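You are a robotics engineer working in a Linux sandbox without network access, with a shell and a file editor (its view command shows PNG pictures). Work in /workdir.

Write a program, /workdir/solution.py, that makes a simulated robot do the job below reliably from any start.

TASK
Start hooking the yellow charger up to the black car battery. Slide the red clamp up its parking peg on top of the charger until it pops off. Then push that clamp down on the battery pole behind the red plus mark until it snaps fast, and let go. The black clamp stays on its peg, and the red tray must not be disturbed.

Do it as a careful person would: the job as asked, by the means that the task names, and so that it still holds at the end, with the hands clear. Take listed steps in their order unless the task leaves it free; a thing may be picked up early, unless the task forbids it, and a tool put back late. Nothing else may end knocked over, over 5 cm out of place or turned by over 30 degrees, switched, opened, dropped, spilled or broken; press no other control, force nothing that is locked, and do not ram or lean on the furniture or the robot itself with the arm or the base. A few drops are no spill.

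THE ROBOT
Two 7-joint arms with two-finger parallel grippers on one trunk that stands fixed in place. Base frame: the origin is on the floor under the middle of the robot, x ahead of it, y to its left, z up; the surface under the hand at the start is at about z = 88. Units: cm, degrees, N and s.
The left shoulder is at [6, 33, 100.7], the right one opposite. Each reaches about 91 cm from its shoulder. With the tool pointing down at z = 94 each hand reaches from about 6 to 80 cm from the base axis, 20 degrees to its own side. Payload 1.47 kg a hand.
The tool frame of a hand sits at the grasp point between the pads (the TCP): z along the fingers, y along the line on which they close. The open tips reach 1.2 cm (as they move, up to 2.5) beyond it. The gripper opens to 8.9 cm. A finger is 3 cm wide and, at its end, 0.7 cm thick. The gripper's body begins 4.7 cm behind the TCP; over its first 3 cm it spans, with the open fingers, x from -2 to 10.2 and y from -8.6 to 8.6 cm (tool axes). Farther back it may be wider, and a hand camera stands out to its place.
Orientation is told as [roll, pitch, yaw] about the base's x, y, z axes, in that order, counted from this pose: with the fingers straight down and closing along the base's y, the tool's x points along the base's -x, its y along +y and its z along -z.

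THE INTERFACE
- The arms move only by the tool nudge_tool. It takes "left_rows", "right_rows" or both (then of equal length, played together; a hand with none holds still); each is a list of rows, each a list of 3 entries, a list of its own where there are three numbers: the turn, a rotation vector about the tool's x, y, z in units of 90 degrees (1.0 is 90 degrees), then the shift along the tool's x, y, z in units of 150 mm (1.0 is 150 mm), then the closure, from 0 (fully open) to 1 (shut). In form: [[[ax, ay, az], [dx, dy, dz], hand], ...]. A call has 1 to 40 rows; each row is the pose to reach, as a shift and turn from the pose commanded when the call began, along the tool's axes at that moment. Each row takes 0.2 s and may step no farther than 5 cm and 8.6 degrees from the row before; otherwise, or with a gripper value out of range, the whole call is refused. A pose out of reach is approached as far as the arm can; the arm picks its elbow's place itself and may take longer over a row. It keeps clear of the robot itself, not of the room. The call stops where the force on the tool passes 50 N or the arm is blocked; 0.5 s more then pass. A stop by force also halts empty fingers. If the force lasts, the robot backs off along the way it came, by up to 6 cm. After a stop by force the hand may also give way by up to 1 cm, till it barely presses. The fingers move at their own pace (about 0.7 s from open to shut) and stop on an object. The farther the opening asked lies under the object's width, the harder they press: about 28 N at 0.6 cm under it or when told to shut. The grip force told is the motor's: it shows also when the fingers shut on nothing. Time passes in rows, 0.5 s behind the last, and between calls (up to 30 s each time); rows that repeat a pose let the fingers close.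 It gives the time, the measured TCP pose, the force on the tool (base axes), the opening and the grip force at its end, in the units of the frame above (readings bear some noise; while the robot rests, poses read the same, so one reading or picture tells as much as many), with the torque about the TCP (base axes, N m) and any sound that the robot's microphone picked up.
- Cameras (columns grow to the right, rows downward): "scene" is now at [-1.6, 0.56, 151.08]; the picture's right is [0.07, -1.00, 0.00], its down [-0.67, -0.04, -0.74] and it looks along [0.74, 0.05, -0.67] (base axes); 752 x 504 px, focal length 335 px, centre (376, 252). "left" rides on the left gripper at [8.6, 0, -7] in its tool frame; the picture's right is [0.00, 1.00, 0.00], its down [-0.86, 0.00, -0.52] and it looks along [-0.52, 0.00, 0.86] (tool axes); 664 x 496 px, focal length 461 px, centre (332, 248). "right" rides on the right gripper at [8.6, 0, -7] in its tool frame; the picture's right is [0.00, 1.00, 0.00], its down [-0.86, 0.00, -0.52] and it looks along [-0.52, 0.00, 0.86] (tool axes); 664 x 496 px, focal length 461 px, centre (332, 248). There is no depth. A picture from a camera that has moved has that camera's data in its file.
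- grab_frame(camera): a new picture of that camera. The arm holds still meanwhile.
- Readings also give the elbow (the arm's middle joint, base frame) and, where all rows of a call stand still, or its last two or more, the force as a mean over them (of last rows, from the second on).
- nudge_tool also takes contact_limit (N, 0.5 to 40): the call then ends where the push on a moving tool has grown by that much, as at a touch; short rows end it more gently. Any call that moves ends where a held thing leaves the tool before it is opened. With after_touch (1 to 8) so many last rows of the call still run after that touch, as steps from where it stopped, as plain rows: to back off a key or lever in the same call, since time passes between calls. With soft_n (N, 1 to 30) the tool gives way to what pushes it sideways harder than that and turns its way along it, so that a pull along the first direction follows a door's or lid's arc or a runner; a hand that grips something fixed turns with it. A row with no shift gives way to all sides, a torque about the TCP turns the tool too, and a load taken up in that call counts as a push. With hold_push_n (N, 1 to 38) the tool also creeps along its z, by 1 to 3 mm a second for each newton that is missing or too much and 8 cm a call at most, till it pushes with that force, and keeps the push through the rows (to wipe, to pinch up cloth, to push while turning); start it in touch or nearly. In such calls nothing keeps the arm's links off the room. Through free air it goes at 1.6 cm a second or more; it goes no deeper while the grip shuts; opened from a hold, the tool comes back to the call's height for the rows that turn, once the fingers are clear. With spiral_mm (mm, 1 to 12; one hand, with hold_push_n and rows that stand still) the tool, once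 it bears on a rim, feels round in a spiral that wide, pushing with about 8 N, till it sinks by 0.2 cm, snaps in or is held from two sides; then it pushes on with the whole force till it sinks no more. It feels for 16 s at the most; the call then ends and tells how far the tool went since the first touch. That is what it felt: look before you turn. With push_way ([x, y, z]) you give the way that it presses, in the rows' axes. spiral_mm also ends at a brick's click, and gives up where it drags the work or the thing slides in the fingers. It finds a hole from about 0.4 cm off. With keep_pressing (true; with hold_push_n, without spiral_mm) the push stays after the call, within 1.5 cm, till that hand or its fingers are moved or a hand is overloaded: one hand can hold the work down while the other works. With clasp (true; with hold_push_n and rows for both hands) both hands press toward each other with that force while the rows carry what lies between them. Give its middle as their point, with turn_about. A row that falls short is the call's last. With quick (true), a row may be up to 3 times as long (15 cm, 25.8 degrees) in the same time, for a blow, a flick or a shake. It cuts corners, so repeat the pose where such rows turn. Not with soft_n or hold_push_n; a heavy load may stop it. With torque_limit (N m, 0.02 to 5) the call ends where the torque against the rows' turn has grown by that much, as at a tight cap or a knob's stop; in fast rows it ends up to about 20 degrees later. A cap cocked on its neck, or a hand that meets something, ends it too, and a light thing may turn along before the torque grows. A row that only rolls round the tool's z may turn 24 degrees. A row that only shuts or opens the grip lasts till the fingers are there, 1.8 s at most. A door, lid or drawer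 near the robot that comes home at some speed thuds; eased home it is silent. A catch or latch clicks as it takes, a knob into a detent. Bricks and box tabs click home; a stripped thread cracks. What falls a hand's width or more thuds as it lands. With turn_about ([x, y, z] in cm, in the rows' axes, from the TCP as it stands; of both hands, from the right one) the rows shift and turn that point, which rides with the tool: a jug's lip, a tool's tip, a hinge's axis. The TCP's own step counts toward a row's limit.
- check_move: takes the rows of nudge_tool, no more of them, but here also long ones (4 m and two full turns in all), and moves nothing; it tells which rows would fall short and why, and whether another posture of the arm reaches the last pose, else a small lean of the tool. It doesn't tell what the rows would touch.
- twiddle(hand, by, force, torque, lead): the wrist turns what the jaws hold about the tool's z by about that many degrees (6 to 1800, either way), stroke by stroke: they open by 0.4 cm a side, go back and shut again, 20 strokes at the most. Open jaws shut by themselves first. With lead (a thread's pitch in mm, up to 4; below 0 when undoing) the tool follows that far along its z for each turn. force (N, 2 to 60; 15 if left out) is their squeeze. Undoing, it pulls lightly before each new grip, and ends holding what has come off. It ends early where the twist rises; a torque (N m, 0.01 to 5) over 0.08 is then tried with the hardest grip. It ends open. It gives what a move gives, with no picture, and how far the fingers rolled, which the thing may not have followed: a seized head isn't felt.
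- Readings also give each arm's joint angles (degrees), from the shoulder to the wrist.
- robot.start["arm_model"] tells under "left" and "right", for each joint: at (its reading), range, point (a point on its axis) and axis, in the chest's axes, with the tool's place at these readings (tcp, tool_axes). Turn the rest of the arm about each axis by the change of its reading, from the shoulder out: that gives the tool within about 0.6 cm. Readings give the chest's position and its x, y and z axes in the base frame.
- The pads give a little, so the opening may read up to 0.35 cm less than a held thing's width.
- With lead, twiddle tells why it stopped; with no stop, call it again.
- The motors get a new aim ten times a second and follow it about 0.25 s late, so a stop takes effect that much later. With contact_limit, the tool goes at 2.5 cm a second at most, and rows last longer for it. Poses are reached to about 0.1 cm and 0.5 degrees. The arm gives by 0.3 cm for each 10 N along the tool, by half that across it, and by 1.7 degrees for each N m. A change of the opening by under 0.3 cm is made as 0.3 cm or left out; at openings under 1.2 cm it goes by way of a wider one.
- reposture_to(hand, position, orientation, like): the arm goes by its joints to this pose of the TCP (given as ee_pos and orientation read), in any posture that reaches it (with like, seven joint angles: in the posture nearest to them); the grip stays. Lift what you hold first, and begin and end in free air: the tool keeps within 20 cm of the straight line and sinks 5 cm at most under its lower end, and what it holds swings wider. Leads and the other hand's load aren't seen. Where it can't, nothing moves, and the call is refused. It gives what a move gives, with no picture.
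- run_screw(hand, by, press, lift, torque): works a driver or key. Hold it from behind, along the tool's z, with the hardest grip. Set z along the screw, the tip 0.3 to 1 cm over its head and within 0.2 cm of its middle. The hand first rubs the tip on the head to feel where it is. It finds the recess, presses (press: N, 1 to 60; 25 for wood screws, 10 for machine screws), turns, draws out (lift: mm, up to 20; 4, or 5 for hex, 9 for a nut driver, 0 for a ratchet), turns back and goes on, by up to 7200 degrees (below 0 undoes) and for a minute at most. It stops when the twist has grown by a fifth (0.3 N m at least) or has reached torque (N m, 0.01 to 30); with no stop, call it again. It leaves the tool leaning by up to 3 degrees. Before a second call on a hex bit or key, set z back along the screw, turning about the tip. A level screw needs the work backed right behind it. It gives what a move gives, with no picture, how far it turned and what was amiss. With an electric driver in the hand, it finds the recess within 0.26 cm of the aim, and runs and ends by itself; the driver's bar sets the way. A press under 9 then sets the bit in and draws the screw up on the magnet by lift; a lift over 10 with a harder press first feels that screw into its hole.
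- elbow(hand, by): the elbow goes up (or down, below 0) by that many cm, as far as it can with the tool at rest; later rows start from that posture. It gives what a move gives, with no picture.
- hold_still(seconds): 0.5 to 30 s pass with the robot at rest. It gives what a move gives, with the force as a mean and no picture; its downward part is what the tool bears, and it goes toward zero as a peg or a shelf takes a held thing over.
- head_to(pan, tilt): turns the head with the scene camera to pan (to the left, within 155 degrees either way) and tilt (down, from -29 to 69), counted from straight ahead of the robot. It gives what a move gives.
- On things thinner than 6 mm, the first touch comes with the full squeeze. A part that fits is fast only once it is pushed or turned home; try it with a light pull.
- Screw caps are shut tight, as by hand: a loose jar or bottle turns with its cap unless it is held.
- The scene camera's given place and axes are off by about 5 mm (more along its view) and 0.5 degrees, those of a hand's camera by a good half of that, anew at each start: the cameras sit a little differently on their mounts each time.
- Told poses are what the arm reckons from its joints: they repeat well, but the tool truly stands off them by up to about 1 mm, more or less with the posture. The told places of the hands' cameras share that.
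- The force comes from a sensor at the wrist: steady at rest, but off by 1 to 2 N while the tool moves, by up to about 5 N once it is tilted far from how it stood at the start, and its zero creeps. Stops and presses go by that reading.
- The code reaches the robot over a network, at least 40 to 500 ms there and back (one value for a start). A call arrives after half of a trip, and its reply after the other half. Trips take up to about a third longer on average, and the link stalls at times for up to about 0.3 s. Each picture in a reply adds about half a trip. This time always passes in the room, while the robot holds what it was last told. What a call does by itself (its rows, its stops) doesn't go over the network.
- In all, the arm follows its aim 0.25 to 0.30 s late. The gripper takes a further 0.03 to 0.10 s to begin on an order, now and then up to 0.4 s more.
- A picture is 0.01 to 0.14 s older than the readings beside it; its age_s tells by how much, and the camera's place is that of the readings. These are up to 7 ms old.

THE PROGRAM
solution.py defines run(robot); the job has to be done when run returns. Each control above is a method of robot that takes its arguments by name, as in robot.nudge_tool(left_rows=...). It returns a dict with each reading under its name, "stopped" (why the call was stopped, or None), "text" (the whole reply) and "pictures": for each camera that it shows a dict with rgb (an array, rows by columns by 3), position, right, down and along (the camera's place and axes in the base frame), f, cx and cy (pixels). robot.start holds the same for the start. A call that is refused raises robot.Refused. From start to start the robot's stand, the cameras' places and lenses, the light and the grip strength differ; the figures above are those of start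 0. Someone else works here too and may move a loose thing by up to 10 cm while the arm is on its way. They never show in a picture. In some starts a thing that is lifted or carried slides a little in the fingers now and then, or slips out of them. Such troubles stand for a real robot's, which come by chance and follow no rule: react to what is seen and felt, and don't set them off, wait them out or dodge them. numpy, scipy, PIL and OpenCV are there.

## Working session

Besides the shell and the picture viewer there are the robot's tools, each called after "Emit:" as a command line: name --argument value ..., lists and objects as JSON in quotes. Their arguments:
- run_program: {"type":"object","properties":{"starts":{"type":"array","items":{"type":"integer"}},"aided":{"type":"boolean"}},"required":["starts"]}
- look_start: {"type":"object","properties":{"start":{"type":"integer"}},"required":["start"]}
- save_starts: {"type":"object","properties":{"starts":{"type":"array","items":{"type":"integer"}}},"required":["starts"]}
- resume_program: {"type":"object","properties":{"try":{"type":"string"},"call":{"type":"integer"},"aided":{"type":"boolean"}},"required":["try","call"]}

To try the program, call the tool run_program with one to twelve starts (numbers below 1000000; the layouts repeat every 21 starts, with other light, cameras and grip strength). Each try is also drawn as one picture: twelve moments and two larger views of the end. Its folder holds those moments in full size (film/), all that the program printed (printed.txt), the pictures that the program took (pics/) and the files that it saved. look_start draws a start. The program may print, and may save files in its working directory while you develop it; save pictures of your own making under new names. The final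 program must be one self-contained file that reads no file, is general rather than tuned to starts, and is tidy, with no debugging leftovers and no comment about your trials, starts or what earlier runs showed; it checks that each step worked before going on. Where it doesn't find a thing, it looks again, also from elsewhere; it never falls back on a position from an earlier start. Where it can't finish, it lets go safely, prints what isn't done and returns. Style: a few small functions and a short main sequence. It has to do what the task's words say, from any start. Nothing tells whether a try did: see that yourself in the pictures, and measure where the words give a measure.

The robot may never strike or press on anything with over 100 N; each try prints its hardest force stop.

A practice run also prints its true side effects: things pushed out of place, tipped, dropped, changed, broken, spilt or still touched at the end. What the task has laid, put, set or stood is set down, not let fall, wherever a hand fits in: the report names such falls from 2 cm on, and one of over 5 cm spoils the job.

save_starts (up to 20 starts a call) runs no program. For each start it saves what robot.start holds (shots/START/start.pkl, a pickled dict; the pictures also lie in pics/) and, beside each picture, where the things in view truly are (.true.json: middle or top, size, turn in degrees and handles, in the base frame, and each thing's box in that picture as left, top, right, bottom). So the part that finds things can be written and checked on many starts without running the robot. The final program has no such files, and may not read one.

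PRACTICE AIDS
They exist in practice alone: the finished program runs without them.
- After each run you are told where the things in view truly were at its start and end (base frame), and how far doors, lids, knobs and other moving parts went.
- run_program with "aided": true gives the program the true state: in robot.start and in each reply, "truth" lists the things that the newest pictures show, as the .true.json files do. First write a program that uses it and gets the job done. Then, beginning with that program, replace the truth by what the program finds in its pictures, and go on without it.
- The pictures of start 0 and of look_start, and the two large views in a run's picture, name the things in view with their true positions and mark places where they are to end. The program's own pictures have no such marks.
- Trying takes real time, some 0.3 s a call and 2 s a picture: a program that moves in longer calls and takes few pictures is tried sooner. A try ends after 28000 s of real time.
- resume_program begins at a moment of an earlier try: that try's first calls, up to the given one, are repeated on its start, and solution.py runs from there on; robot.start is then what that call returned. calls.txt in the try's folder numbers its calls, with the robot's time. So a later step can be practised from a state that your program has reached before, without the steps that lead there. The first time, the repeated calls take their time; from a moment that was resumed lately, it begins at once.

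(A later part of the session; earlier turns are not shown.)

View /workdir/runs/029_start34/film.png

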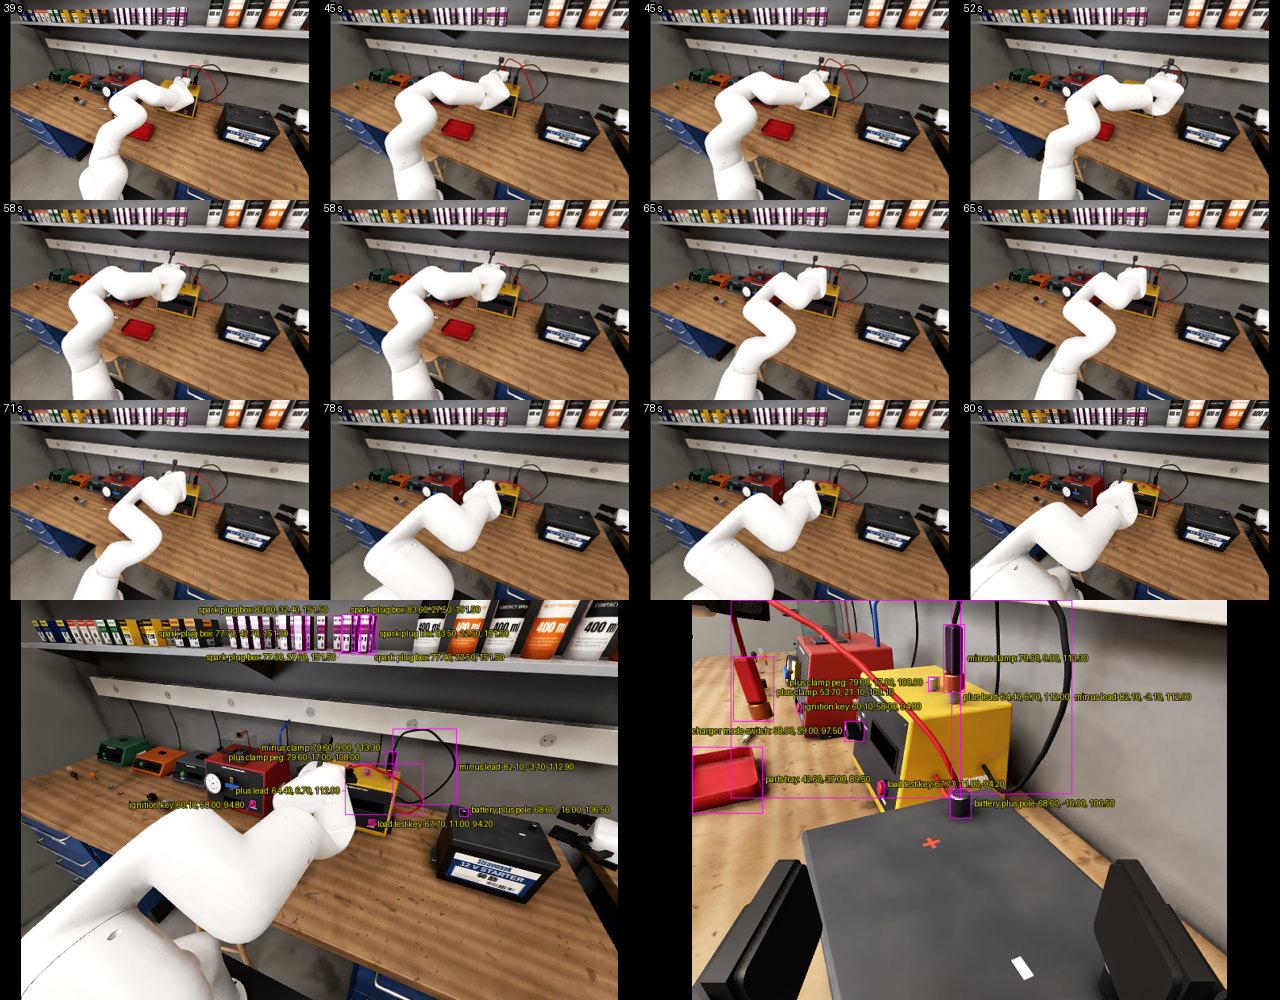

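```bash
cd /workdir && ls && cat dev/build.sh && wc -l dev/*.py && cat dev/main.py
```

```text
dev
pics
runs
shots
solution.py
start0
cd /workdir; cat dev/vision.py dev/main.py dev/wrap.py $1 | sed 's/^import itertools$/import itertools\nimport warnings/' > solution.py; python3 -c "import solution"
   35 dev/geo.py
   36 dev/kin.py
   42 dev/lib.py
  329 dev/main.py
  311 dev/main_v1.py
   12 dev/mont.py
   27 dev/t1.py
   17 dev/t2.py
   20 dev/t3.py
   22 dev/t4.py
   20 dev/t_mirror.py
    3 dev/t_ori.py
   26 dev/t_pole.py
   39 dev/t_pole2.py
   18 dev/view.py
  205 dev/vision.py
  205 dev/vision_v1.py
   35 dev/wrap.py
   19 dev/x1.py
   20 dev/x2.py
 1441 total


# ---------------------------------------------------------------- the arms

FINGERS_DOWN = np.diag([-1.0, 1.0, -1.0])
LEVEL_POSTURE = np.array([20.0, 20, 0, 110, 0, -30, 0])  # elbow up, hand ahead, camera on top
OPEN, AJAR, SHUT = 0.0, 0.42, 1.0
FULL_OPENING, FINGER_RANGE = 8.9, 11  # the open jaws' width, and their tips' distance from the hand's camera
GRIP_HEIGHT = 4.2  # of the jaws above the clamp's underside
GRIP_PITCH = 10  # the fingers point down by this much, which keeps the gripper's body off the housings
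POLE_YAW = -25  # heading of the left hand at the battery


class Unfinished(Exception):
    """The job cannot be taken any further."""


def heading(yaw, pitch=0):
    """Tool axes with the camera on top and the fingers ahead, turned left by yaw and down by pitch."""
    level = np.array([[0.0, 0, 1], [0, -1, 0], [1, 0, 0]])
    return turned(UP, yaw) @ turned(np.array([0.0, 1, 0]), pitch) @ level


class Hand:
    """One arm, with its latest readings."""

    def __init__(self, robot, side):
        self.robot, self.side, self.closure = robot, side, OPEN
        self.read(robot.start)

    def read(self, reply):
        self.place = np.array(reply[self.side + "_ee_pos"])
        angles = reply[self.side + "_orientation"]
        self.axes = Rotation.from_euler("xyz", angles, degrees=True).as_matrix() @ FINGERS_DOWN
        self.force = np.array(reply[self.side + "_ft_force"])
        self.width = reply[self.side + "_grip_width"]
        self.stopped = reply["stopped"]
        self.heard = " ".join(line for line in reply["text"].splitlines() if line.startswith("heard"))

    def look(self):
        return self.robot.grab_frame(camera=self.side)["pictures"][self.side]

    def shift(self, way, turn=(0, 0, 0), step=2.0, rest=1, **options):
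        """Goes straight on from the commanded pose, by way (base axes) and turn (degrees about the tool's axes)."""
        way, turn = self.axes.T @ way, np.array(turn)
        count = int(np.clip(np.ceil(max(np.linalg.norm(way) / step, np.linalg.norm(turn) / 5)), 1, 40 - rest))
        shares = np.minimum(1, np.arange(1, count + rest + 1) / count)
        rows = [[(share * turn / 90).tolist(), (share * way / 15).tolist(), self.closure] for share in shares]
        self.read(self.robot.nudge_tool(**{self.side + "_rows": rows}, **options))

    def go(self, place, axes=None, **options):
        turn = np.zeros(3) if axes is None else Rotation.from_matrix(self.axes.T @ axes).as_rotvec(degrees=True)
        self.shift(place - self.place, turn, **options)

    def jaws(self, closure):
        self.closure = closure
        self.shift(np.zeros(3), rest=4)

    def grip(self):
        """Shuts the jaws bit by bit while the hand gives way, so that it centres itself on the handle."""
        widths = np.repeat(HANDLE_WIDTH + np.array([0.7, 0.37, 0.04, -0.3, -0.65]), [3, 3, 6, 4, 2])
        self.closure = SHUT
        rows = [[[0, 0, 0], [0, 0, 0], closure] for closure in [*(1 - widths / FULL_OPENING).tolist(), SHUT, SHUT]]
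        self.read(self.robot.nudge_tool(**{self.side + "_rows": rows}, soft_n=1))

    def solve(self, place, axes, like):
        """Joint angles near the given ones that reach the pose, or None."""
        model = self.robot.start["arm_model"][self.side]
        chest, chest_axes = np.array(self.robot.start["chest position"]), np.array(self.robot.start["chest axes"]).T

        def misfit(angles):
            tool, tool_axes = np.array(model["tcp"]), np.array(model["tool_axes"]).T
            for angle, at, point, axis in reversed(list(zip(angles, model["at"], model["point"], model["axis"]))):
                swing = turned(np.array(axis), angle - at)
                tool, tool_axes = swing @ (tool - point) + point, swing @ tool_axes
            twist = Rotation.from_matrix(chest_axes @ tool_axes @ axes.T).as_rotvec()
            return np.r_[chest + chest_axes @ tool - place, 20 * twist, 0.002 * (angles - like)]

        result = least_squares(misfit, like, bounds=np.array(model["range"]).T + [[2], [-2]])
        return result.x if np.abs(result.fun[:6]).max() < 0.2 else None

    def reposture(self, place, axes, like=LEVEL_POSTURE):
        """Swings through free air to the pose, in a posture near the given one; tells whether it got there."""
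        angles = self.solve(np.array(place), axes, like)
        if angles is None:
            return False
        with warnings.catch_warnings(action="ignore"):  # a level hand has many equally good sets of angles
            orientation = Rotation.from_matrix(axes @ FINGERS_DOWN).as_euler("xyz", degrees=True)
        try:
            self.read(self.robot.reposture_to(hand=self.side, position=[float(c) for c in place],
                                              orientation=orientation.tolist(), like=angles.tolist()))
        except self.robot.Refused:
            return False
        return np.linalg.norm(self.place - place) < 1


# ---------------------------------------------------------------- looking

def survey(left, right):
    """Rough places of the red clamp's collar and of the plus mark, from as many lookouts as it takes."""
    lookouts = [(right, (50, -26, 124), 15), (left, (54, 22, 124), -12), (left, (54, -3, 122), -32),
                (left, (54, 4, 122), 0), (right, (52, -36, 122), 25), (left, (54, 34, 128), -10),
                (right, (52, -40, 124), -10), (left, (48, 14, 130), -30), (left, (52, 24, 130), 20)]
    collars, marks = [], []
    for hand, place, yaw in lookouts:
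        if hand.reposture(place, heading(yaw)):
            picture = hand.look()
            collars += [ray(picture, spot) for spot in spot_collars(picture)]
            marks += [ray(picture, spot) for spot in spot_plus_marks(picture)]
        collar, mark = agreed_point(collars), agreed_point(marks)
        if collar is not None and mark is not None:
            return collar, mark
    raise Unfinished("the red clamp or the plus mark was not found")


def measure(hand, guess, yaw, fit, least):
    """Triangulates an upright part from close up; fit(picture, guess) gives its score and place in one picture."""
    up, side, ahead = heading(yaw).T
    pictures = []
    for back, aside, height in ((12, -5, 8), (9, 4, 7), (8, -2, 9), (14, 2, 10), (10, 0, 6)):
        hand.go(guess - back * ahead + aside * side + height * up, heading(yaw, GRIP_PITCH))
        picture = hand.look()
        if fit(picture, guess)[0] > least:
            pictures.append(picture)
        if len(pictures) >= 2:
            place = guess
            for _ in range(3):
                place, miss = meet([ray(p, project(p, fit(p, place)[1])) for p in pictures])
            if miss < 0.3:
                return place
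    return None


def measure_pole(left, mark):
    """The top of the pole behind the plus mark."""
    _, side, ahead = heading(0).T
    guess = mark + 4 * ahead + POLE_HEIGHT * UP
    pole = measure(left, guess, POLE_YAW, lambda picture, at: fit_pole(picture, at, (side, ahead), 5), 0.4)
    if pole is None:
        raise Unfinished("no pole was found behind the plus mark")
    return pole


def measure_parked_clamp(left, collar):
    axes = heading(0)
    guess = collar - COLLAR_HEIGHT / 2 * UP
    clamp = measure(left, guess, 0, lambda picture, at: fit_clamp(picture, at, axes, axes.T[:2], 2.5), 0.25)
    if clamp is None:
        raise Unfinished("the red clamp was not found on its peg")
    return clamp


def watch_pole(right, pole):
    """Sets the right camera square to the left hand's jaws; returns by how much it sees things displaced there."""
    up, _, ahead = heading(POLE_YAW).T
    for swing, back, height in ((90, 20, 7), (80, 21, 9), (100, 22, 11)):
        axes = heading(POLE_YAW + swing)
        right.go(pole - back * axes[:, 2] + height * up, axes)
        score, seen = fit_pole(right.look(), pole, (up, ahead), 2)
        if score > 0.4:
            return seen - pole
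    raise Unfinished("the plus pole could not be seen from the side")


# ---------------------------------------------------------------- the steps

def holds_clamp(hand):
    return hand.closure == SHUT and 0.8 * HANDLE_DEPTH < hand.width < 2.4 * COLLAR_RADIUS


def pull_off_peg(left, collar):
    """Grips the handle and slides it up until it pops; returns how far to the right the left camera sees things."""
    _, side, ahead = heading(0).T
    for _ in range(3):
        clamp = measure_parked_clamp(left, collar)
        picture = left.look()
        squint = (middle_of_fingers(picture) - picture["cx"]) / picture["f"] * FINGER_RANGE
        grip = clamp + GRIP_HEIGHT * UP + 0.3 * ahead - squint * side
        left.closure = AJAR
        left.go(grip - 7 * ahead, heading(0, GRIP_PITCH))
        left.go(grip, step=0.7, contact_limit=5)
        if not left.stopped:
            left.go(grip)
            left.grip()
        if holds_clamp(left):
            debug("squint", squint, (clamp - left.place) @ side)
            squint, free = (clamp - left.place) @ side, left.force
            left.shift(5 * UP, step=0.25)
            if holds_clamp(left) and ("pop" in left.heard or np.linalg.norm(left.force - free) < 4):
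                return squint
            left.go(grip, step=0.5, contact_limit=5)
        left.jaws(AJAR)
        left.shift(-9 * ahead)
        left.jaws(OPEN)
    raise Unfinished("the red clamp did not come off its peg")


def carry_to_pole(left, pole):
    """Draws the clamp back past the black one, and carries it high so that the lead trails ahead of the knuckles."""
    _, _, ahead = heading(0).T
    for place, yaw in ((left.place - 9 * ahead + 3 * UP, -5), (pole + (GRIP_HEIGHT + 12) * UP, POLE_YAW),
                       (pole + (GRIP_HEIGHT + 4) * UP, POLE_YAW)):
        if holds_clamp(left):
            left.go(place, heading(yaw, GRIP_PITCH))
    return holds_clamp(left)


def straighten(left, right, pole, displaced):
    """Turns the hand until the clamp hangs upright over the pole; returns the way from the jaws to its underside."""
    axes = heading(POLE_YAW)
    hang = -GRIP_HEIGHT * UP
    for _ in range(4):
        if not holds_clamp(left):
            break
        twist = 0 if left.width > (HANDLE_WIDTH + HANDLE_DEPTH) / 2 else 90
        score, seen, lean = fit_leaning_clamp(right.look(), left.place + hang + displaced, axes, twist, 4)
        debug("lean", score, (seen - displaced - left.place) @ axes, lean)
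        if score < 0.15:
            left.shift(2 * UP)
            continue
        hang = seen - displaced - left.place
        if abs(lean) <= 2:
            return hang
        upright = turned(axes[:, 1], -lean)
        hang = upright @ hang
        left.go(pole + 4 * UP - hang, upright @ left.axes)
    return None


def press_home(left, free):
    """Pushes straight down, ever harder, until the clamp snaps, then takes the load off; free is the unloaded force."""
    spot, axes = left.place, left.axes
    snapped = "snap" in left.heard
    for _ in range(14):
        if snapped or (left.force - free) @ UP > 39:
            break
        left.go(np.r_[spot[:2], left.place[2] - 0.4], axes, step=0.25)
        snapped = "snap" in left.heard
        if left.stopped:
            break
    for _ in range(8):
        if (left.force - free) @ UP > 3:
            left.go(left.place + (left.force - free) / [80, 80, 18], axes, step=0.4)
    return snapped


def push_on_pole(left, right, pole, displaced):
    """Sets the clamp on the pole and pushes it home, trying close around the measured spot if it won't take."""
    _, side, ahead = heading(POLE_YAW).T
    for aside, beyond in ((0, 0), (0.3, 0), (-0.3, 0), (0, 0.3), (0, -0.3), (0, 0), (0.55, 0), (-0.55, 0)):
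        hang = straighten(left, right, pole, displaced)
        if hang is None:
            return False
        seat = pole + aside * side + beyond * ahead - hang
        left.go(seat + 2 * UP, step=1)
        left.go(seat + 1 * UP, step=0.3)
        free = left.force
        left.go(seat - 1.2 * UP, step=0.15, contact_limit=4)
        debug("touch", (left.place - seat) @ heading(POLE_YAW))
        if left.stopped and press_home(left, free):
            return True
        left.shift(4 * UP, step=1)
    return False


def let_go(left):
    """Opens, backs off the handle and leaves the lead's loop by its open side, so that no knuckle hooks it."""
    up, side, ahead = heading(POLE_YAW).T
    left.jaws(AJAR)
    left.shift(-5 * ahead, step=1)
    left.shift(-2 * ahead - 9 * side + 4 * up, step=1)
    for _ in range(3):
        start = left.place
        left.shift(-12 * ahead + 3 * up, step=0.5, contact_limit=4)
        if not left.stopped:
            return
        left.go(start - 4 * side + 3 * up, step=1)


def set_aside(left, peg):
    """Stands the clamp, held or hanging from the hand by its lead, on the charger beside its peg, and backs off."""
    up, side, ahead = heading(0).T
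    spot = peg - 6 * side - 2 * ahead - POLE_HEIGHT * up
    left.go(np.r_[left.place[:2], spot[2] + 18])
    left.go(spot - 7 * ahead + 18 * up, heading(0, GRIP_PITCH), step=1.2)
    left.go(spot + 18 * up, step=1, rest=5)
    if holds_clamp(left):
        left.go(spot + (GRIP_HEIGHT - 1) * up, step=0.5, contact_limit=3)
    else:
        left.go(spot + 13 * up, step=0.5, contact_limit=5)
        left.jaws(OPEN)
        left.go(spot + 10.5 * up, step=0.5, contact_limit=5)
    left.jaws(OPEN)
    left.shift(-16 * ahead, step=0.5, contact_limit=5)


def stands_on_pole(right, pole, displaced):
    axes = heading(POLE_YAW)
    score, seen = fit_clamp(right.look(), pole + displaced, axes, axes.T[::2], 2)
    debug("stands", score, (seen - displaced - pole) @ axes)
    height, _, depth = (seen - displaced - pole) @ axes
    return score > 0.2 and abs(height) < 1.2 and abs(depth) < 0.7


def hook_up(left, right):
    collar, mark = survey(left, right)
    pole = measure_pole(left, mark)
    displaced = watch_pole(right, pole)
    if not left.reposture(collar + [-15, 0, 10], heading(0, GRIP_PITCH)):
        raise Unfinished("the red clamp is out of reach")
    squint = pull_off_peg(left, collar)
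    correction = -squint * heading(POLE_YAW)[:, 1]
    pole = pole + correction
    debug("collar", collar, "mark", mark, "pole", pole, "squint", squint, "displaced", displaced)
    if not (carry_to_pole(left, pole) and push_on_pole(left, right, pole, displaced)):
        raise Unfinished("the red clamp did not snap on the plus pole")
    let_go(left)
    if not stands_on_pole(right, pole, displaced):
        raise Unfinished("the red clamp did not stay on the plus pole")
    right.shift(-8 * right.axes[:, 2] + 8 * UP)


def run(robot):
    left, right = Hand(robot, "left"), Hand(robot, "right")
    try:
        hook_up(left, right)
        print("The red clamp is fast on the plus pole.")
    except (Unfinished, robot.Refused) as trouble:
        print("Not done:", trouble)
```

```bash
cd /workdir && cat dev/vision.py; cat dev/wrap.py; cat dev/x1.py; cat dev/x2.py; cat dev/drop.sh; cat dev/sum.sh; cat dev/view.py
```

```text
import itertools

import cv2
import numpy as np
from scipy.optimize import least_squares
from scipy.spatial.transform import Rotation

UP = np.array([0.0, 0.0, 1.0])

# Shapes of the parts, in cm. A clamp's place is the middle of its collar's underside, a pole's the middle of its top.
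COLLAR_RADIUS, COLLAR_HEIGHT, COLLAR_BEVEL = 1.44, 2.0, 0.2
CLAMP_LENGTH, HANDLE_WIDTH, HANDLE_DEPTH, HANDLE_ROUNDING = 8.3, 2.58, 1.7, 0.4
POLE_RADIUS, POLE_HEIGHT, POLE_CHAMFER = 0.9, 2.0, 0.2


# ---------------------------------------------------------------- geometry

def unit(vector):
    return vector / np.linalg.norm(vector)


def turned(axis, degrees):
    return Rotation.from_rotvec(unit(axis) * degrees, degrees=True).as_matrix()


def project(picture, points):
    offset = np.asarray(points) - picture["position"]
    depth = np.maximum(offset @ picture["along"], 0.1)
    return np.stack([picture["cx"] + picture["f"] * (offset @ picture["right"]) / depth,
                     picture["cy"] + picture["f"] * (offset @ picture["down"]) / depth], -1)


def ray(picture, pixel):
    way = (picture["along"] * picture["f"] + picture["right"] * (pixel[0] - picture["cx"])
           + picture["down"] * (pixel[1] - picture["cy"]))
    return picture["position"], unit(way)


def meet(rays):
    """The point nearest to all rays, and the most by which one misses it."""
    across = [np.eye(3) - np.outer(way, way) for _, way in rays]
    point = np.linalg.lstsq(sum(across), sum(a @ eye for a, (eye, _) in zip(across, rays)), rcond=None)[0]
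    return point, max(np.linalg.norm(a @ (point - eye)) for a, (eye, _) in zip(across, rays))


# ---------------------------------------------------------------- finding things by colour

def colours(picture):
    """Masks of the red, copper, yellow and dark pixels."""
    hsv = cv2.cvtColor(cv2.GaussianBlur(picture["rgb"], (0, 0), 0.8), cv2.COLOR_RGB2HSV).astype(float)
    hue, strength, light = (hsv[..., 0] * 2 + 180) % 360 - 180, hsv[..., 1] / 255, hsv[..., 2]
    vivid = (strength > 0.55) & (light > 50)
    return {"red": vivid & (hue > -20) & (hue < 10),
            "copper": vivid & (strength > 0.7) & (hue >= 10) & (hue < 27),
            "yellow": vivid & (strength > 0.65) & (hue >= 33) & (hue < 65),
            "dark": (strength < 0.4) & (light < 135)}


def blobs(mask, least):
    """Each connected patch of at least so many pixels, as (its own mask, its middle)."""
    count, labels, stats, middles = cv2.connectedComponentsWithStats(mask.astype(np.uint8))
    return [(labels == i, middles[i]) for i in range(1, count) if stats[i, cv2.CC_STAT_AREA] >= least]


def surroundings(blob, near, far):
    distance = cv2.distanceTransform((~blob).astype(np.uint8), cv2.DIST_L2, 3)
    return (distance > near) & (distance <= far)


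def spot_collars(picture):
    """Pixels of copper collars that have a red handle on them."""
    masks = colours(picture)
    copper = cv2.morphologyEx(masks["copper"].astype(np.uint8), cv2.MORPH_OPEN, np.ones((5, 5), np.uint8))
    red = cv2.morphologyEx(masks["red"].astype(np.uint8), cv2.MORPH_OPEN, np.ones((9, 9), np.uint8)) > 0
    spots = []
    for blob, middle in blobs(copper, 80):
        size = np.sqrt(blob.sum())
        if red[surroundings(blob, 0, 1.5 * size)].sum() > 0.3 * size ** 2:
            spots.append(middle)
    return spots


def spot_plus_marks(picture):
    """Pixels of red crosses on a dark ground; a cross fills less of its ellipse than a round button does."""
    masks = colours(picture)
    redness = picture["rgb"][..., 0] - picture["rgb"][..., 1:].mean(2)
    spots = []
    for blob, middle in blobs(masks["red"] | masks["copper"], 25):
        if blob.sum() > 2000 or masks["dark"][surroundings(blob, 4, 9)].mean() < 0.9:
            continue
        points = np.argwhere(surroundings(blob, -1, 2) & (redness > 0.55 * redness[blob].max()))
        narrow, wide = np.linalg.eigvalsh(np.cov(points.T, bias=True))
        if wide < 8 * narrow and len(points) < 0.92 * 4 * np.pi * np.sqrt(narrow * wide):
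            spots.append(middle)
    return spots


def agreed_point(sightings):
    """The point on which sightings from different places agree, or None. A sighting is a ray."""
    best, most = None, 1
    for pair in itertools.combinations(sightings, 2):
        point, miss = meet(pair)
        ahead = all(8 < (point - eye) @ way < 90 for eye, way in pair)
        if ahead and miss < 0.6 and pair[0][1] @ pair[1][1] < np.cos(np.radians(12)):
            backers = [(eye, way) for eye, way in sightings if np.linalg.norm(np.cross(point - eye, way)) < 1.2]
            if len(backers) > most:
                best, most = meet(backers)[0], len(backers)
    return best


def middle_of_fingers(picture):
    """The column about which the open fingers, low in a hand camera's picture, mirror each other."""
    light = np.log(cv2.GaussianBlur(picture["rgb"].astype(np.float32).max(2), (0, 0), 1.5) + 10)
    slope = np.tanh(8 * np.gradient(light[round(picture["cy"] + 0.2 * picture["f"]):], axis=1))
    slope[:, np.abs(np.arange(slope.shape[1]) - picture["cx"]) < 0.2 * picture["f"]] = 0
    likeness = -sum(np.convolve(row, row) for row in slope)
    columns = np.arange(len(likeness)) / 2
    near = np.abs(columns - picture["cx"]) < 0.06 * picture["f"]
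    return columns[near][likeness[near].argmax()]


# ---------------------------------------------------------------- fitting outlines

def clamp_image(picture):
    """High where the picture is red or copper."""
    rgb = cv2.GaussianBlur(picture["rgb"].astype(np.float32), (0, 0), 0.6)
    redness = (rgb[..., 0] - 1.5 * rgb[..., 1]) / (rgb[..., 0] + 20)
    return cv2.GaussianBlur(np.clip(redness, 0.1, 0.35) * 4, (0, 0), 1.5)


def pole_image(picture):
    """High where the picture is dark."""
    return -3 * np.log(cv2.GaussianBlur(picture["rgb"].astype(np.float32).mean(2), (0, 0), 1.0) + 10)


def silhouette(picture, place, points):
    """Those of a convex part's points that make its outline, clockwise in the picture."""
    return points[cv2.convexHull(project(picture, place + points).astype(np.float32), returnPoints=False)[:, 0]]


def clamp_outlines(picture, place, axes):
    """Outlines of the collar and the handle; the axes run along the clamp, across its width and through its depth."""
    angles = np.linspace(0, 2 * np.pi, 32, endpoint=False) + 0.01
    ring = np.c_[0 * angles, np.cos(angles), np.sin(angles)]
    core = np.sign(ring) * (np.array([0, HANDLE_WIDTH, HANDLE_DEPTH]) / 2 - HANDLE_ROUNDING)
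    collar = [COLLAR_RADIUS * ring + [height, 0, 0] for height in (COLLAR_BEVEL, COLLAR_HEIGHT)]
    handle = [core + share * HANDLE_ROUNDING * ring + [height, 0, 0]
              for share, height in ((1, COLLAR_HEIGHT), (1, CLAMP_LENGTH - HANDLE_ROUNDING), (0.3, CLAMP_LENGTH))]
    return [silhouette(picture, place, np.vstack(part) @ axes.T) for part in (collar, handle)]


def pole_outlines(picture, place):
    """Outline of the pole's dark flank, under its bright rim."""
    toward = unit((picture["position"] - place) * [1, 1, 0])
    angles = np.linspace(-np.pi / 2, np.pi / 2, 13)[:, None]
    arc = POLE_RADIUS * (np.cos(angles) * toward + np.sin(angles) * np.cross(UP, toward))
    return [np.vstack([arc - POLE_CHAMFER * UP, arc[::-1] - (POLE_HEIGHT - POLE_CHAMFER) * UP])]


def edge_scores(picture, image, outlines, places):
    """For each place, how clearly the image is higher inside the outlines than outside (1 at best)."""
    points, normals = [], []
    for outline in outlines:
        for start, end in zip(outline, np.roll(outline, -1, 0)):
            steps = max(1, round(np.linalg.norm(end - start) / 0.25))
            along = unit(np.diff(project(picture, places.mean(0) + [start, end]), axis=0)[0])
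            points += [start + (end - start) * (i + 0.5) / steps for i in range(steps)]
            normals += [[along[1], -along[0]]] * steps
    pixels = project(picture, places[:, None] + np.array(points))
    inside, outside = (cv2.remap(image, (pixels + side * np.array(normals)).astype(np.float32), None,
                                 cv2.INTER_LINEAR, borderMode=cv2.BORDER_REPLICATE) for side in (-2, 2))
    return np.tanh(inside - outside).mean(1)


def grid(middle, first, second, reach, step):
    ticks = np.arange(-reach, reach + step / 2, step)
    return (middle + ticks[:, None, None] * first + ticks[None, :, None] * second).reshape(-1, 3)


def best_place(picture, image, outlines_at, guess, plane, reach):
    """The best fit within reach of the guess, in a plane given by two directions: (score, place)."""
    for reach, step in ((reach, 0.1), (0.2, 0.02)):
        places = grid(guess, *plane, reach, step)
        scores = edge_scores(picture, image, outlines_at(guess), places)
        guess = places[scores.argmax()]
    return scores.max(), guess


def fit_pole(picture, guess, plane, reach):
    return best_place(picture, pole_image(picture), lambda at: pole_outlines(picture, at), guess, plane, reach)


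def fit_clamp(picture, guess, axes, plane, reach):
    return best_place(picture, clamp_image(picture), lambda at: clamp_outlines(picture, at, axes), guess, plane, reach)


def fit_leaning_clamp(picture, guess, axes, twist, reach):
    """Like fit_clamp, for a clamp that may have slid and swung between flat jaws: (score, place, lean in degrees)."""
    def fit(lean):
        leaning = turned(axes[:, 1], lean) @ turned(UP, twist) @ axes
        start = guess + CLAMP_LENGTH / 2 * (axes[:, 0] - leaning[:, 0])
        return *fit_clamp(picture, start, leaning, (axes[:, 0], axes[:, 2]), reach), lean

    rough = max(map(fit, range(-40, 41, 4)), key=lambda found: found[0])[2]
    return max(map(fit, rough + np.arange(-3, 3.1, 0.75)), key=lambda found: found[0])


# ---- development wrapper
import pickle as _pk, sys as _sys
np.set_printoptions(precision=2, suppress=True)
def debug(*a):
    _note('#', *[round(float(x), 2) if isinstance(x, (float, np.floating)) else x for x in a])
def _note(*a):
    with open('log.txt', 'a') as f: print(*a, file=f)
def _ypr(o):
    R = Rotation.from_euler('xyz', o, degrees=True).as_matrix() @ FINGERS_DOWN @ heading(0).T
    return np.round(Rotation.from_matrix(R).as_euler('ZYX', degrees=True), 1).tolist()
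class _Spy:
    def __init__(s, r): s._r = r; s.start = r.start; s.Refused = r.Refused; s.log = []; s.last = r.start; s.n = 0
    def __getattr__(s, name):
        def call(**k):
            fr = _sys._getframe(1)
            while fr.f_code.co_name in ('look', 'shift', 'go', 'jaws', 'reach', 'grip', 'reposture', '<listcomp>', '<lambda>'): fr = fr.f_back
            tag = fr.f_code.co_name
            try: r = getattr(s._r, name)(**k)
            except s.Refused as e: _note('REFUSED', tag, name, e); raise
            s.n += 1
            if name == 'grab_frame':
                s.log.append((tag, k['camera'], r['pictures'][k['camera']], {a: b for a, b in s.last.items() if a not in ('pictures', 'arm_model')}))
            else:
                s.last = r; h = k.get('hand') or ('left' if 'left_rows' in k else 'right')
                ex = [l[:260] for l in r['text'].split('\n') if not l.startswith(('left_', 'right_', 'chest', 'head ', 't:', 'left joints', 'right joints', 'stops so'))]
                _note(s.n, tag[:12], h[0], r['t'], r[h + '_ee_pos'], 'F', r[h + '_ft_force'], 'w', r[h + '_grip_width'], _ypr(r[h + '_orientation']), 'T', r[h + '_ft_torque'], 'q', [int(q) for q in r[h + '_joint angles']], ex or '')
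            return r
        return call
_run = run
def run(robot):
    s = _Spy(robot)
    try: _run(s)
    finally: _pk.dump(s.log, open('log.pkl', 'wb'))

def hook_up(left, right):
    left.closure = SHUT
    pole = np.array([68.6, -16, 107.5]); mark = pole + [-3.9, -3, -2]
    _, _, ahead = heading(0).T
    a = left.place - 9 * ahead + 3 * UP
    b = pole + (GRIP_HEIGHT + 12) * UP
    c = pole + (GRIP_HEIGHT + 4) * UP
    s = DROP
    path = [(left.place, 0), (a, -5), (b, -25), (c, -25)]
    for i in range(1, 4):
        f = min(1, s - i + 1)
        if f <= 0: break
        left.go(path[i-1][0] + f * (path[i][0] - path[i-1][0]), heading(path[i-1][1] + f * (path[i][1] - path[i-1][1]), 10))
    left.read(left.robot.nudge_tool(left_rows=[[[0,0,0],[0,0,0],c] for c in [OPENTO]*4+[1]*5]))
    debug('dropped', left.width)
    set_aside(left, np.array([79.6, 17, 109]))
    left.shift(-5 * ahead + 2 * UP)
    left.look(); right.look()

def hook_up(left, right):
    left.closure = SHUT
    pole = np.array([68.6, -16, 107.5]); mark = pole + [-3.9, -3, -2]
    _, _, ahead = heading(0).T
    a = left.place - 9 * ahead + 3 * UP
    b = pole + (GRIP_HEIGHT + 12) * UP
    c = pole + (GRIP_HEIGHT + 4) * UP
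    s = DROP
    path = [(left.place, 0), (a, -5), (b, -25), (c, -25)]
    for i in range(1, 4):
        f = min(1, s - i + 1)
        if f <= 0: break
        left.go(path[i-1][0] + f * (path[i][0] - path[i-1][0]), heading(path[i-1][1] + f * (path[i][1] - path[i-1][1]), 10))
    left.read(left.robot.nudge_tool(left_rows=[[[0,0,0],[0,0,0],c] for c in [OPENTO]*4+[1]*5]))
    debug('dropped', left.width)
    set_aside(left, np.array([79.6, 17, 109]))
    left.shift(-5 * ahead + 2 * UP)
    left.look(); right.look()
DROP=2.0; OPENTO=0.2
cd /workdir; (cat dev/x1.py; echo "DROP=$1; OPENTO=${2:-0.2}") > dev/x2.py; sh dev/build.sh dev/x2.py
cd /workdir; for r in runs/$1_*; do echo ${r#runs/} "$(grep '^# lean' $r/log.txt | cut -c7- | tr '\n' ';')" snap $(grep snap $r/log.txt | sed 's/.*F \(\[[^]]*\]\).*/\1/' | tr '\n' ' ') pop@$(grep pop $r/log.txt | head -1 | sed 's/.*, \(1[0-9.]*\)\] F.*/\1/') rel $(grep -B1 -m1 let_go $r/log.txt | head -1 | sed 's/.*F \(\[[^]]*\]\).*/\1/') "$(grep '^# stands' $r/log.txt | cut -c3-)"; done
import sys,pickle,numpy as np
from PIL import Image, ImageDraw
def load(run): return pickle.load(open(f'/workdir/runs/{run}/log.pkl','rb'))
def sheet(items,out,cols,scale):
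    ims=[(n,Image.fromarray(a)) for n,a in items]
    w=int(max(i.width for _,i in ims)*scale); h=int(max(i.height for _,i in ims)*scale)
    M=Image.new('RGB',(w*cols,h*((len(ims)+cols-1)//cols)))
    for k,(n,i) in enumerate(ims):
        i=i.resize((int(i.width*scale),int(i.height*scale)),Image.LANCZOS)
        ImageDraw.Draw(i).text((4,4),n,fill=(255,0,255)); M.paste(i,((k%cols)*w,(k//cols)*h))
    M.save(out)
if __name__=='__main__':
    cols,scale,sel=int(sys.argv[1]),float(sys.argv[2]),sys.argv[3].split(',')
    it=[]
    for run in sys.argv[4:]:
        for e in load(run):
            if e[0]!='truth' and f'{e[1]}:{e[0]}' in sel: it.append((f'{run} {e[0]}',e[2]['rgb']))
    sheet(it,'/tmp/a.png',cols,scale)
```

View /workdir/start0/pics/000_scene.png

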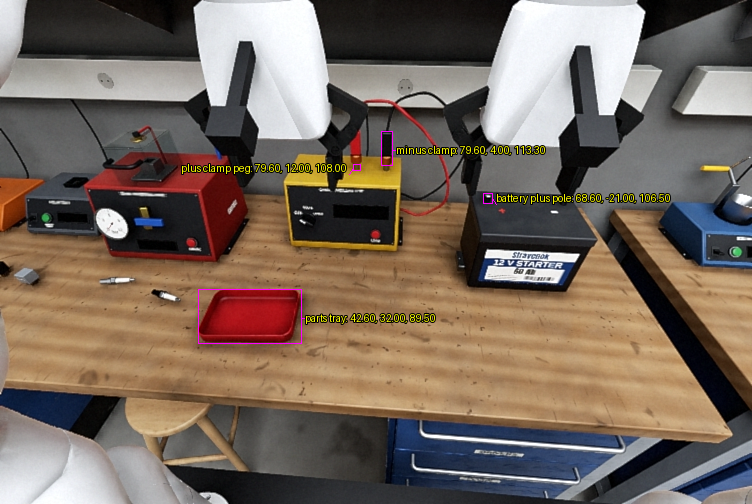

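```bash
cd /workdir && ls runs | tail -30; ls runs/029*; cat runs/029*/log.txt; ls runs/030*; cat runs/030*/log.txt; ls shots | head -50
```

```text
016_start42
016_start43
016_start44
017_start23
018_start12
018_start32
018_start37
019_start34
020_start34
021_start34
022_start34
023_start34
024_start45
024_start46
024_start47
024_start48
024_start49
024_start50
024_start51
024_start52
024_start53
024_start54
024_start55
024_start56
025_start34
026_start34
027_start34
028_start34
029_start34
030_start34
calls.txt
film
film.png
log.pkl
log.txt
pics
printed.txt
solution.py
1 hook_up l 45.4 [70.6, 17.03, 121.56] F [0.0, -0.4, -1.6] w 2.57 [-5.0, 10.0, 0.0] T [0.06, -0.08, 0.04] q [29, 8, -2, 107, 55, -25, -48] 
2 hook_up l 48.2 [69.59, 0.52, 122.69] F [0.2, -0.1, -0.9] w 2.57 [-15.3, 9.8, -0.2] T [0.06, 0.01, 0.01] q [44, 20, -3, 84, 82, -24, -75] 
3 hook_up l 51.7 [69.59, 0.49, 122.7] F [-0.1, 0.2, -0.1] w 0.0 [-15.3, 9.7, 0.0] T [0.01, -0.06, -0.05] q [44, 20, -3, 84, 82, -24, -75] 
# dropped 0.0
4 set_aside l 53.0 [69.61, 0.54, 125.01] F [0.0, 0.1, -1.1] w 0.0 [-15.3, 9.7, 0.0] T [0.02, -0.04, -0.04] q [41, 22, 0, 73, 100, -25, -96] 
5 set_aside l 57.8 [70.47, 23.03, 124.95] F [-0.1, -0.8, -1.8] w 0.0 [0.2, 10.4, 0.1] T [0.07, -0.07, -0.01] q [33, 6, -10, 99, 80, -22, -73] 
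6 set_aside l 61.8 [77.6, 23.01, 124.97] F [-0.5, -0.4, -1.5] w 0.0 [0.1, 10.1, -0.1] T [0.06, -0.09, -0.03] q [18, 22, 2, 70, 108, -21, -106] 
7 set_aside l 64.7 [77.59, 23.04, 120.05] F [-0.3, 0.0, -1.4] w 0.0 [0.2, 10.1, -0.2] T [0.06, -0.13, -0.08] q [59, 31, -56, 82, 124, -2, -98] 
8 set_aside l 67.0 [77.63, 23.02, 119.93] F [-0.4, -0.2, -1.1] w 8.87 [0.2, 9.9, -0.1] T [0.05, -0.08, 0.0] q [59, 31, -57, 82, 125, -1, -98] 
9 set_aside l 68.9 [77.52, 23.0, 117.58] F [-0.4, -0.2, -0.7] w 8.87 [0.1, 9.9, -0.1] T [0.04, -0.04, 0.01] q [64, 35, -65, 85, 134, 2, -101] 
10 set_aside l 70.5 [77.52, 22.99, 117.58] F [-0.3, -0.1, -0.6] w 8.87 [0.2, 9.9, -0.1] T [0.04, -0.03, 0.0] q [64, 35, -65, 85, 134, 2, -101] 
11 set_aside l 77.8 [61.54, 23.01, 117.58] F [0.1, -0.2, -0.9] w 8.87 [0.2, 9.9, -0.1] T [0.06, -0.03, 0.0] q [119, 34, -112, 119, 148, 4, -116] 
12 hook_up l 79.3 [56.54, 22.97, 119.62] F [0.4, -0.5, -1.3] w 8.87 [0.3, 9.9, -0.1] T [0.1, -0.06, 0.04] q [136, 37, -125, 125, 141, 0, -111] 
calls.txt
film
film.png
log.pkl
log.txt
pics
printed.txt
solution.py
1 hook_up l 45.4 [70.6, 17.03, 121.56] F [0.0, -0.4, -1.6] w 2.57 [-5.0, 10.0, 0.0] T [0.06, -0.08, 0.04] q [29, 8, -2, 107, 55, -25, -48] 
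2 hook_up l 50.6 [68.58, -15.99, 123.76] F [0.5, 0.5, -1.5] w 2.57 [-25.2, 9.8, -0.1] T [0.03, -0.05, -0.05] q [76, 42, -53, 73, 43, 0, -9] 
3 hook_up l 54.0 [68.6, -15.99, 123.71] F [0.4, 0.7, -0.1] w 0.0 [-25.2, 9.6, 0.2] T [0.01, -0.06, -0.1] q [76, 42, -53, 73, 43, 0, -9] 
# dropped 0.0
4 set_aside l 55.1 [68.53, -15.99, 125.14] F [0.4, 0.3, -1.2] w 0.0 [-25.2, 9.8, -0.2] T [0.02, -0.07, -0.04] q [77, 42, -55, 71, 42, 1, -8] 
5 set_aside l 62.6 [70.54, 23.03, 125.04] F [0.2, -0.5, -1.3] w 0.0 [0.1, 9.8, 0.2] T [0.04, -0.06, 0.03] q [91, 12, -80, 111, 37, -15, -22] 
6 set_aside l 65.9 [77.64, 23.0, 124.93] F [0.0, -0.7, -1.7] w 0.0 [0.2, 9.8, 0.2] T [0.04, -0.14, 0.06] q [50, 20, -45, 96, 26, -11, -11] 
7 set_aside l 68.7 [77.57, 23.04, 120.03] F [0.0, -0.2, -0.9] w 0.0 [0.1, 9.8, 0.2] T [0.01, -0.04, 0.01] q [43, 20, -35, 102, 23, -19, -9] 
8 set_aside l 71.0 [77.58, 23.0, 120.05] F [0.0, -0.4, -1.4] w 8.87 [0.2, 9.9, 0.2] T [0.05, -0.11, 0.04] q [43, 20, -35, 102, 23, -19, -9] 
9 set_aside l 73.1 [77.53, 23.01, 117.47] F [-0.2, -0.1, 0.0] w 8.87 [0.2, 9.9, 0.2] T [0.01, -0.01, 0.0] q [40, 21, -31, 104, 21, -22, -6] 
10 set_aside l 74.7 [77.53, 23.01, 117.49] F [-0.1, 0.0, -0.1] w 8.87 [0.1, 9.9, 0.2] T [0.01, -0.03, -0.01] q [40, 21, -31, 104, 21, -22, -6] 
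11 set_aside l 82.2 [61.55, 22.93, 117.52] F [0.0, -0.1, -0.3] w 8.87 [0.1, 9.9, 0.2] T [0.01, -0.05, -0.01] q [60, -8, -32, 133, 50, -39, -42] 
12 hook_up l 83.7 [56.53, 22.92, 119.52] F [-0.1, 0.0, -0.6] w 8.87 [0.1, 9.9, 0.2] T [0.01, -0.09, -0.02] q [59, -17, -23, 136, 63, -43, -56] 
0
1
10
11
12
13
14
15
16
17
18
19
2
20
21
22
3
4
5
6
7
8
9
```

View /workdir/runs/029_start34/film.png

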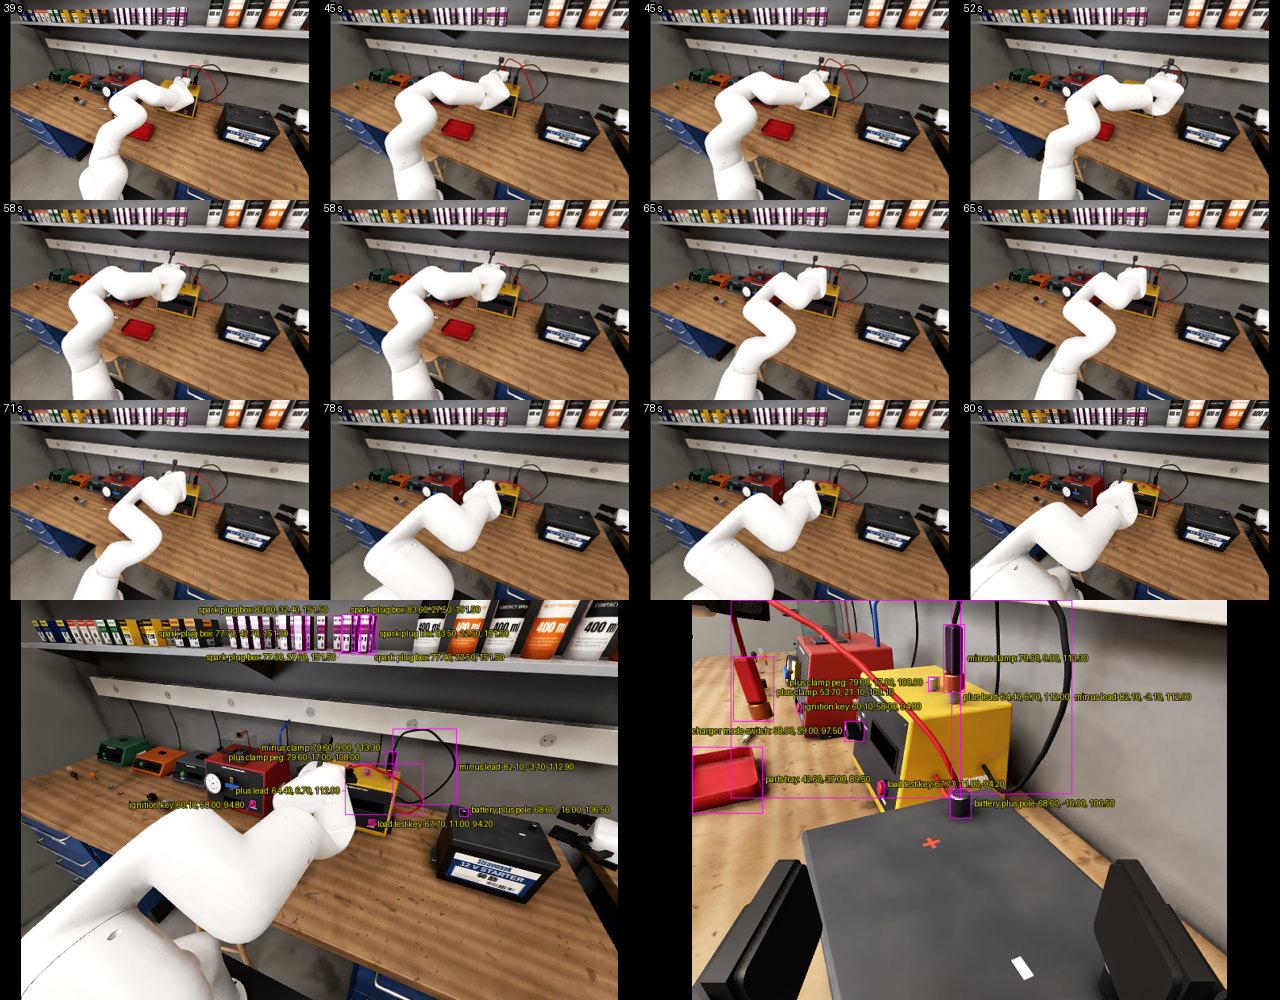

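View /workdir/runs/030_start34/film.png

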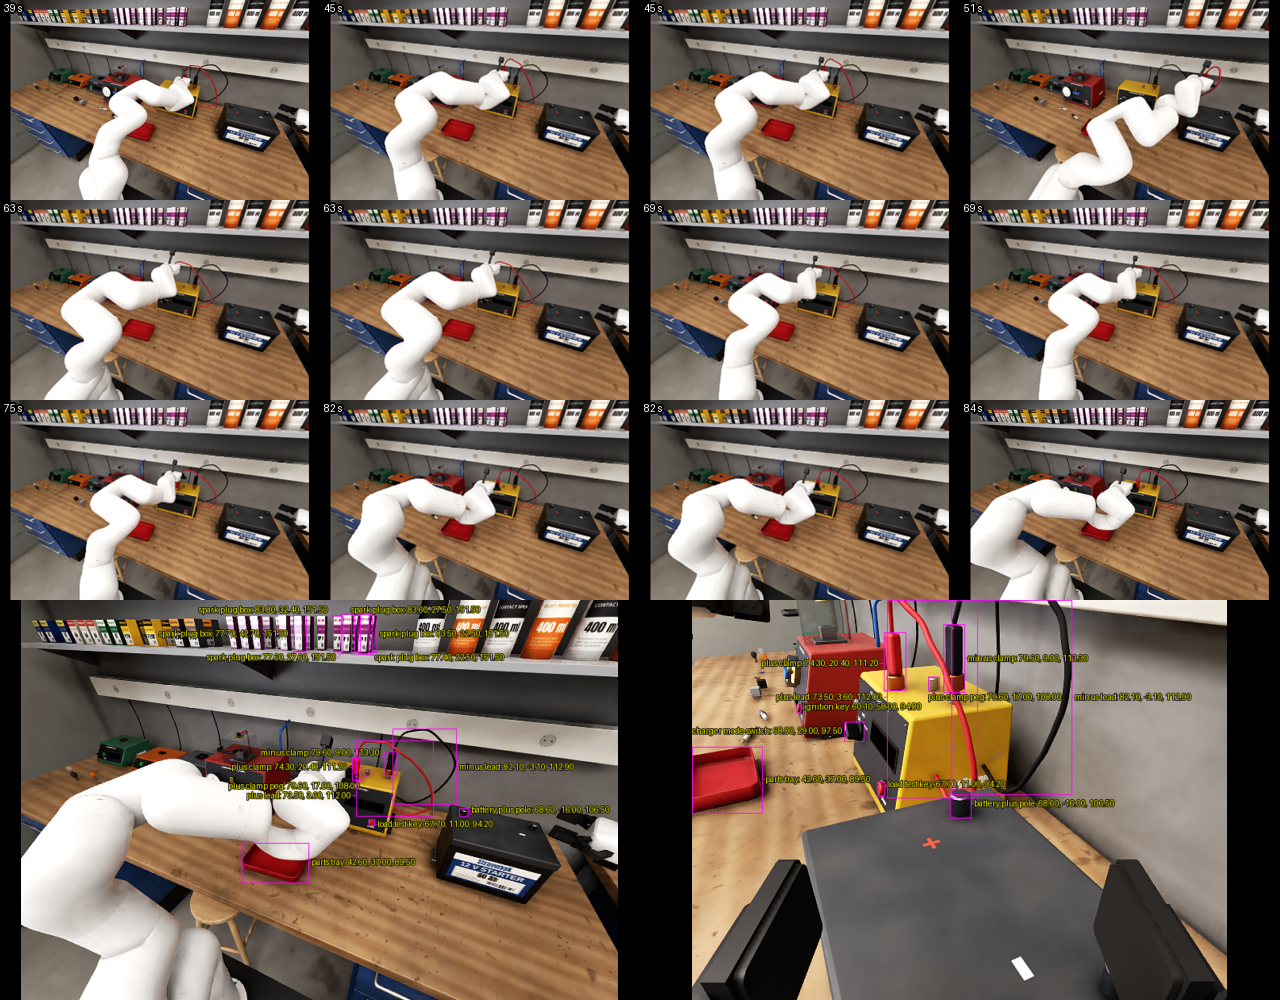

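```bash
cd /workdir && python3 dev/view.py 2 1.0 left:hook_up,right:hook_up 029_start34 030_start34; ls runs/029_start34/film runs/029_start34/pics
```

```text
runs/029_start34/film:
00_39s.png
01_45s.png
02_45s.png
03_52s.png
04_58s.png
05_58s.png
06_65s.png
07_65s.png
08_71s.png
09_78s.png
10_78s.png
11_80s.png

runs/029_start34/pics:
050_left.json
050_left.png
051_right.json
051_right.png
```

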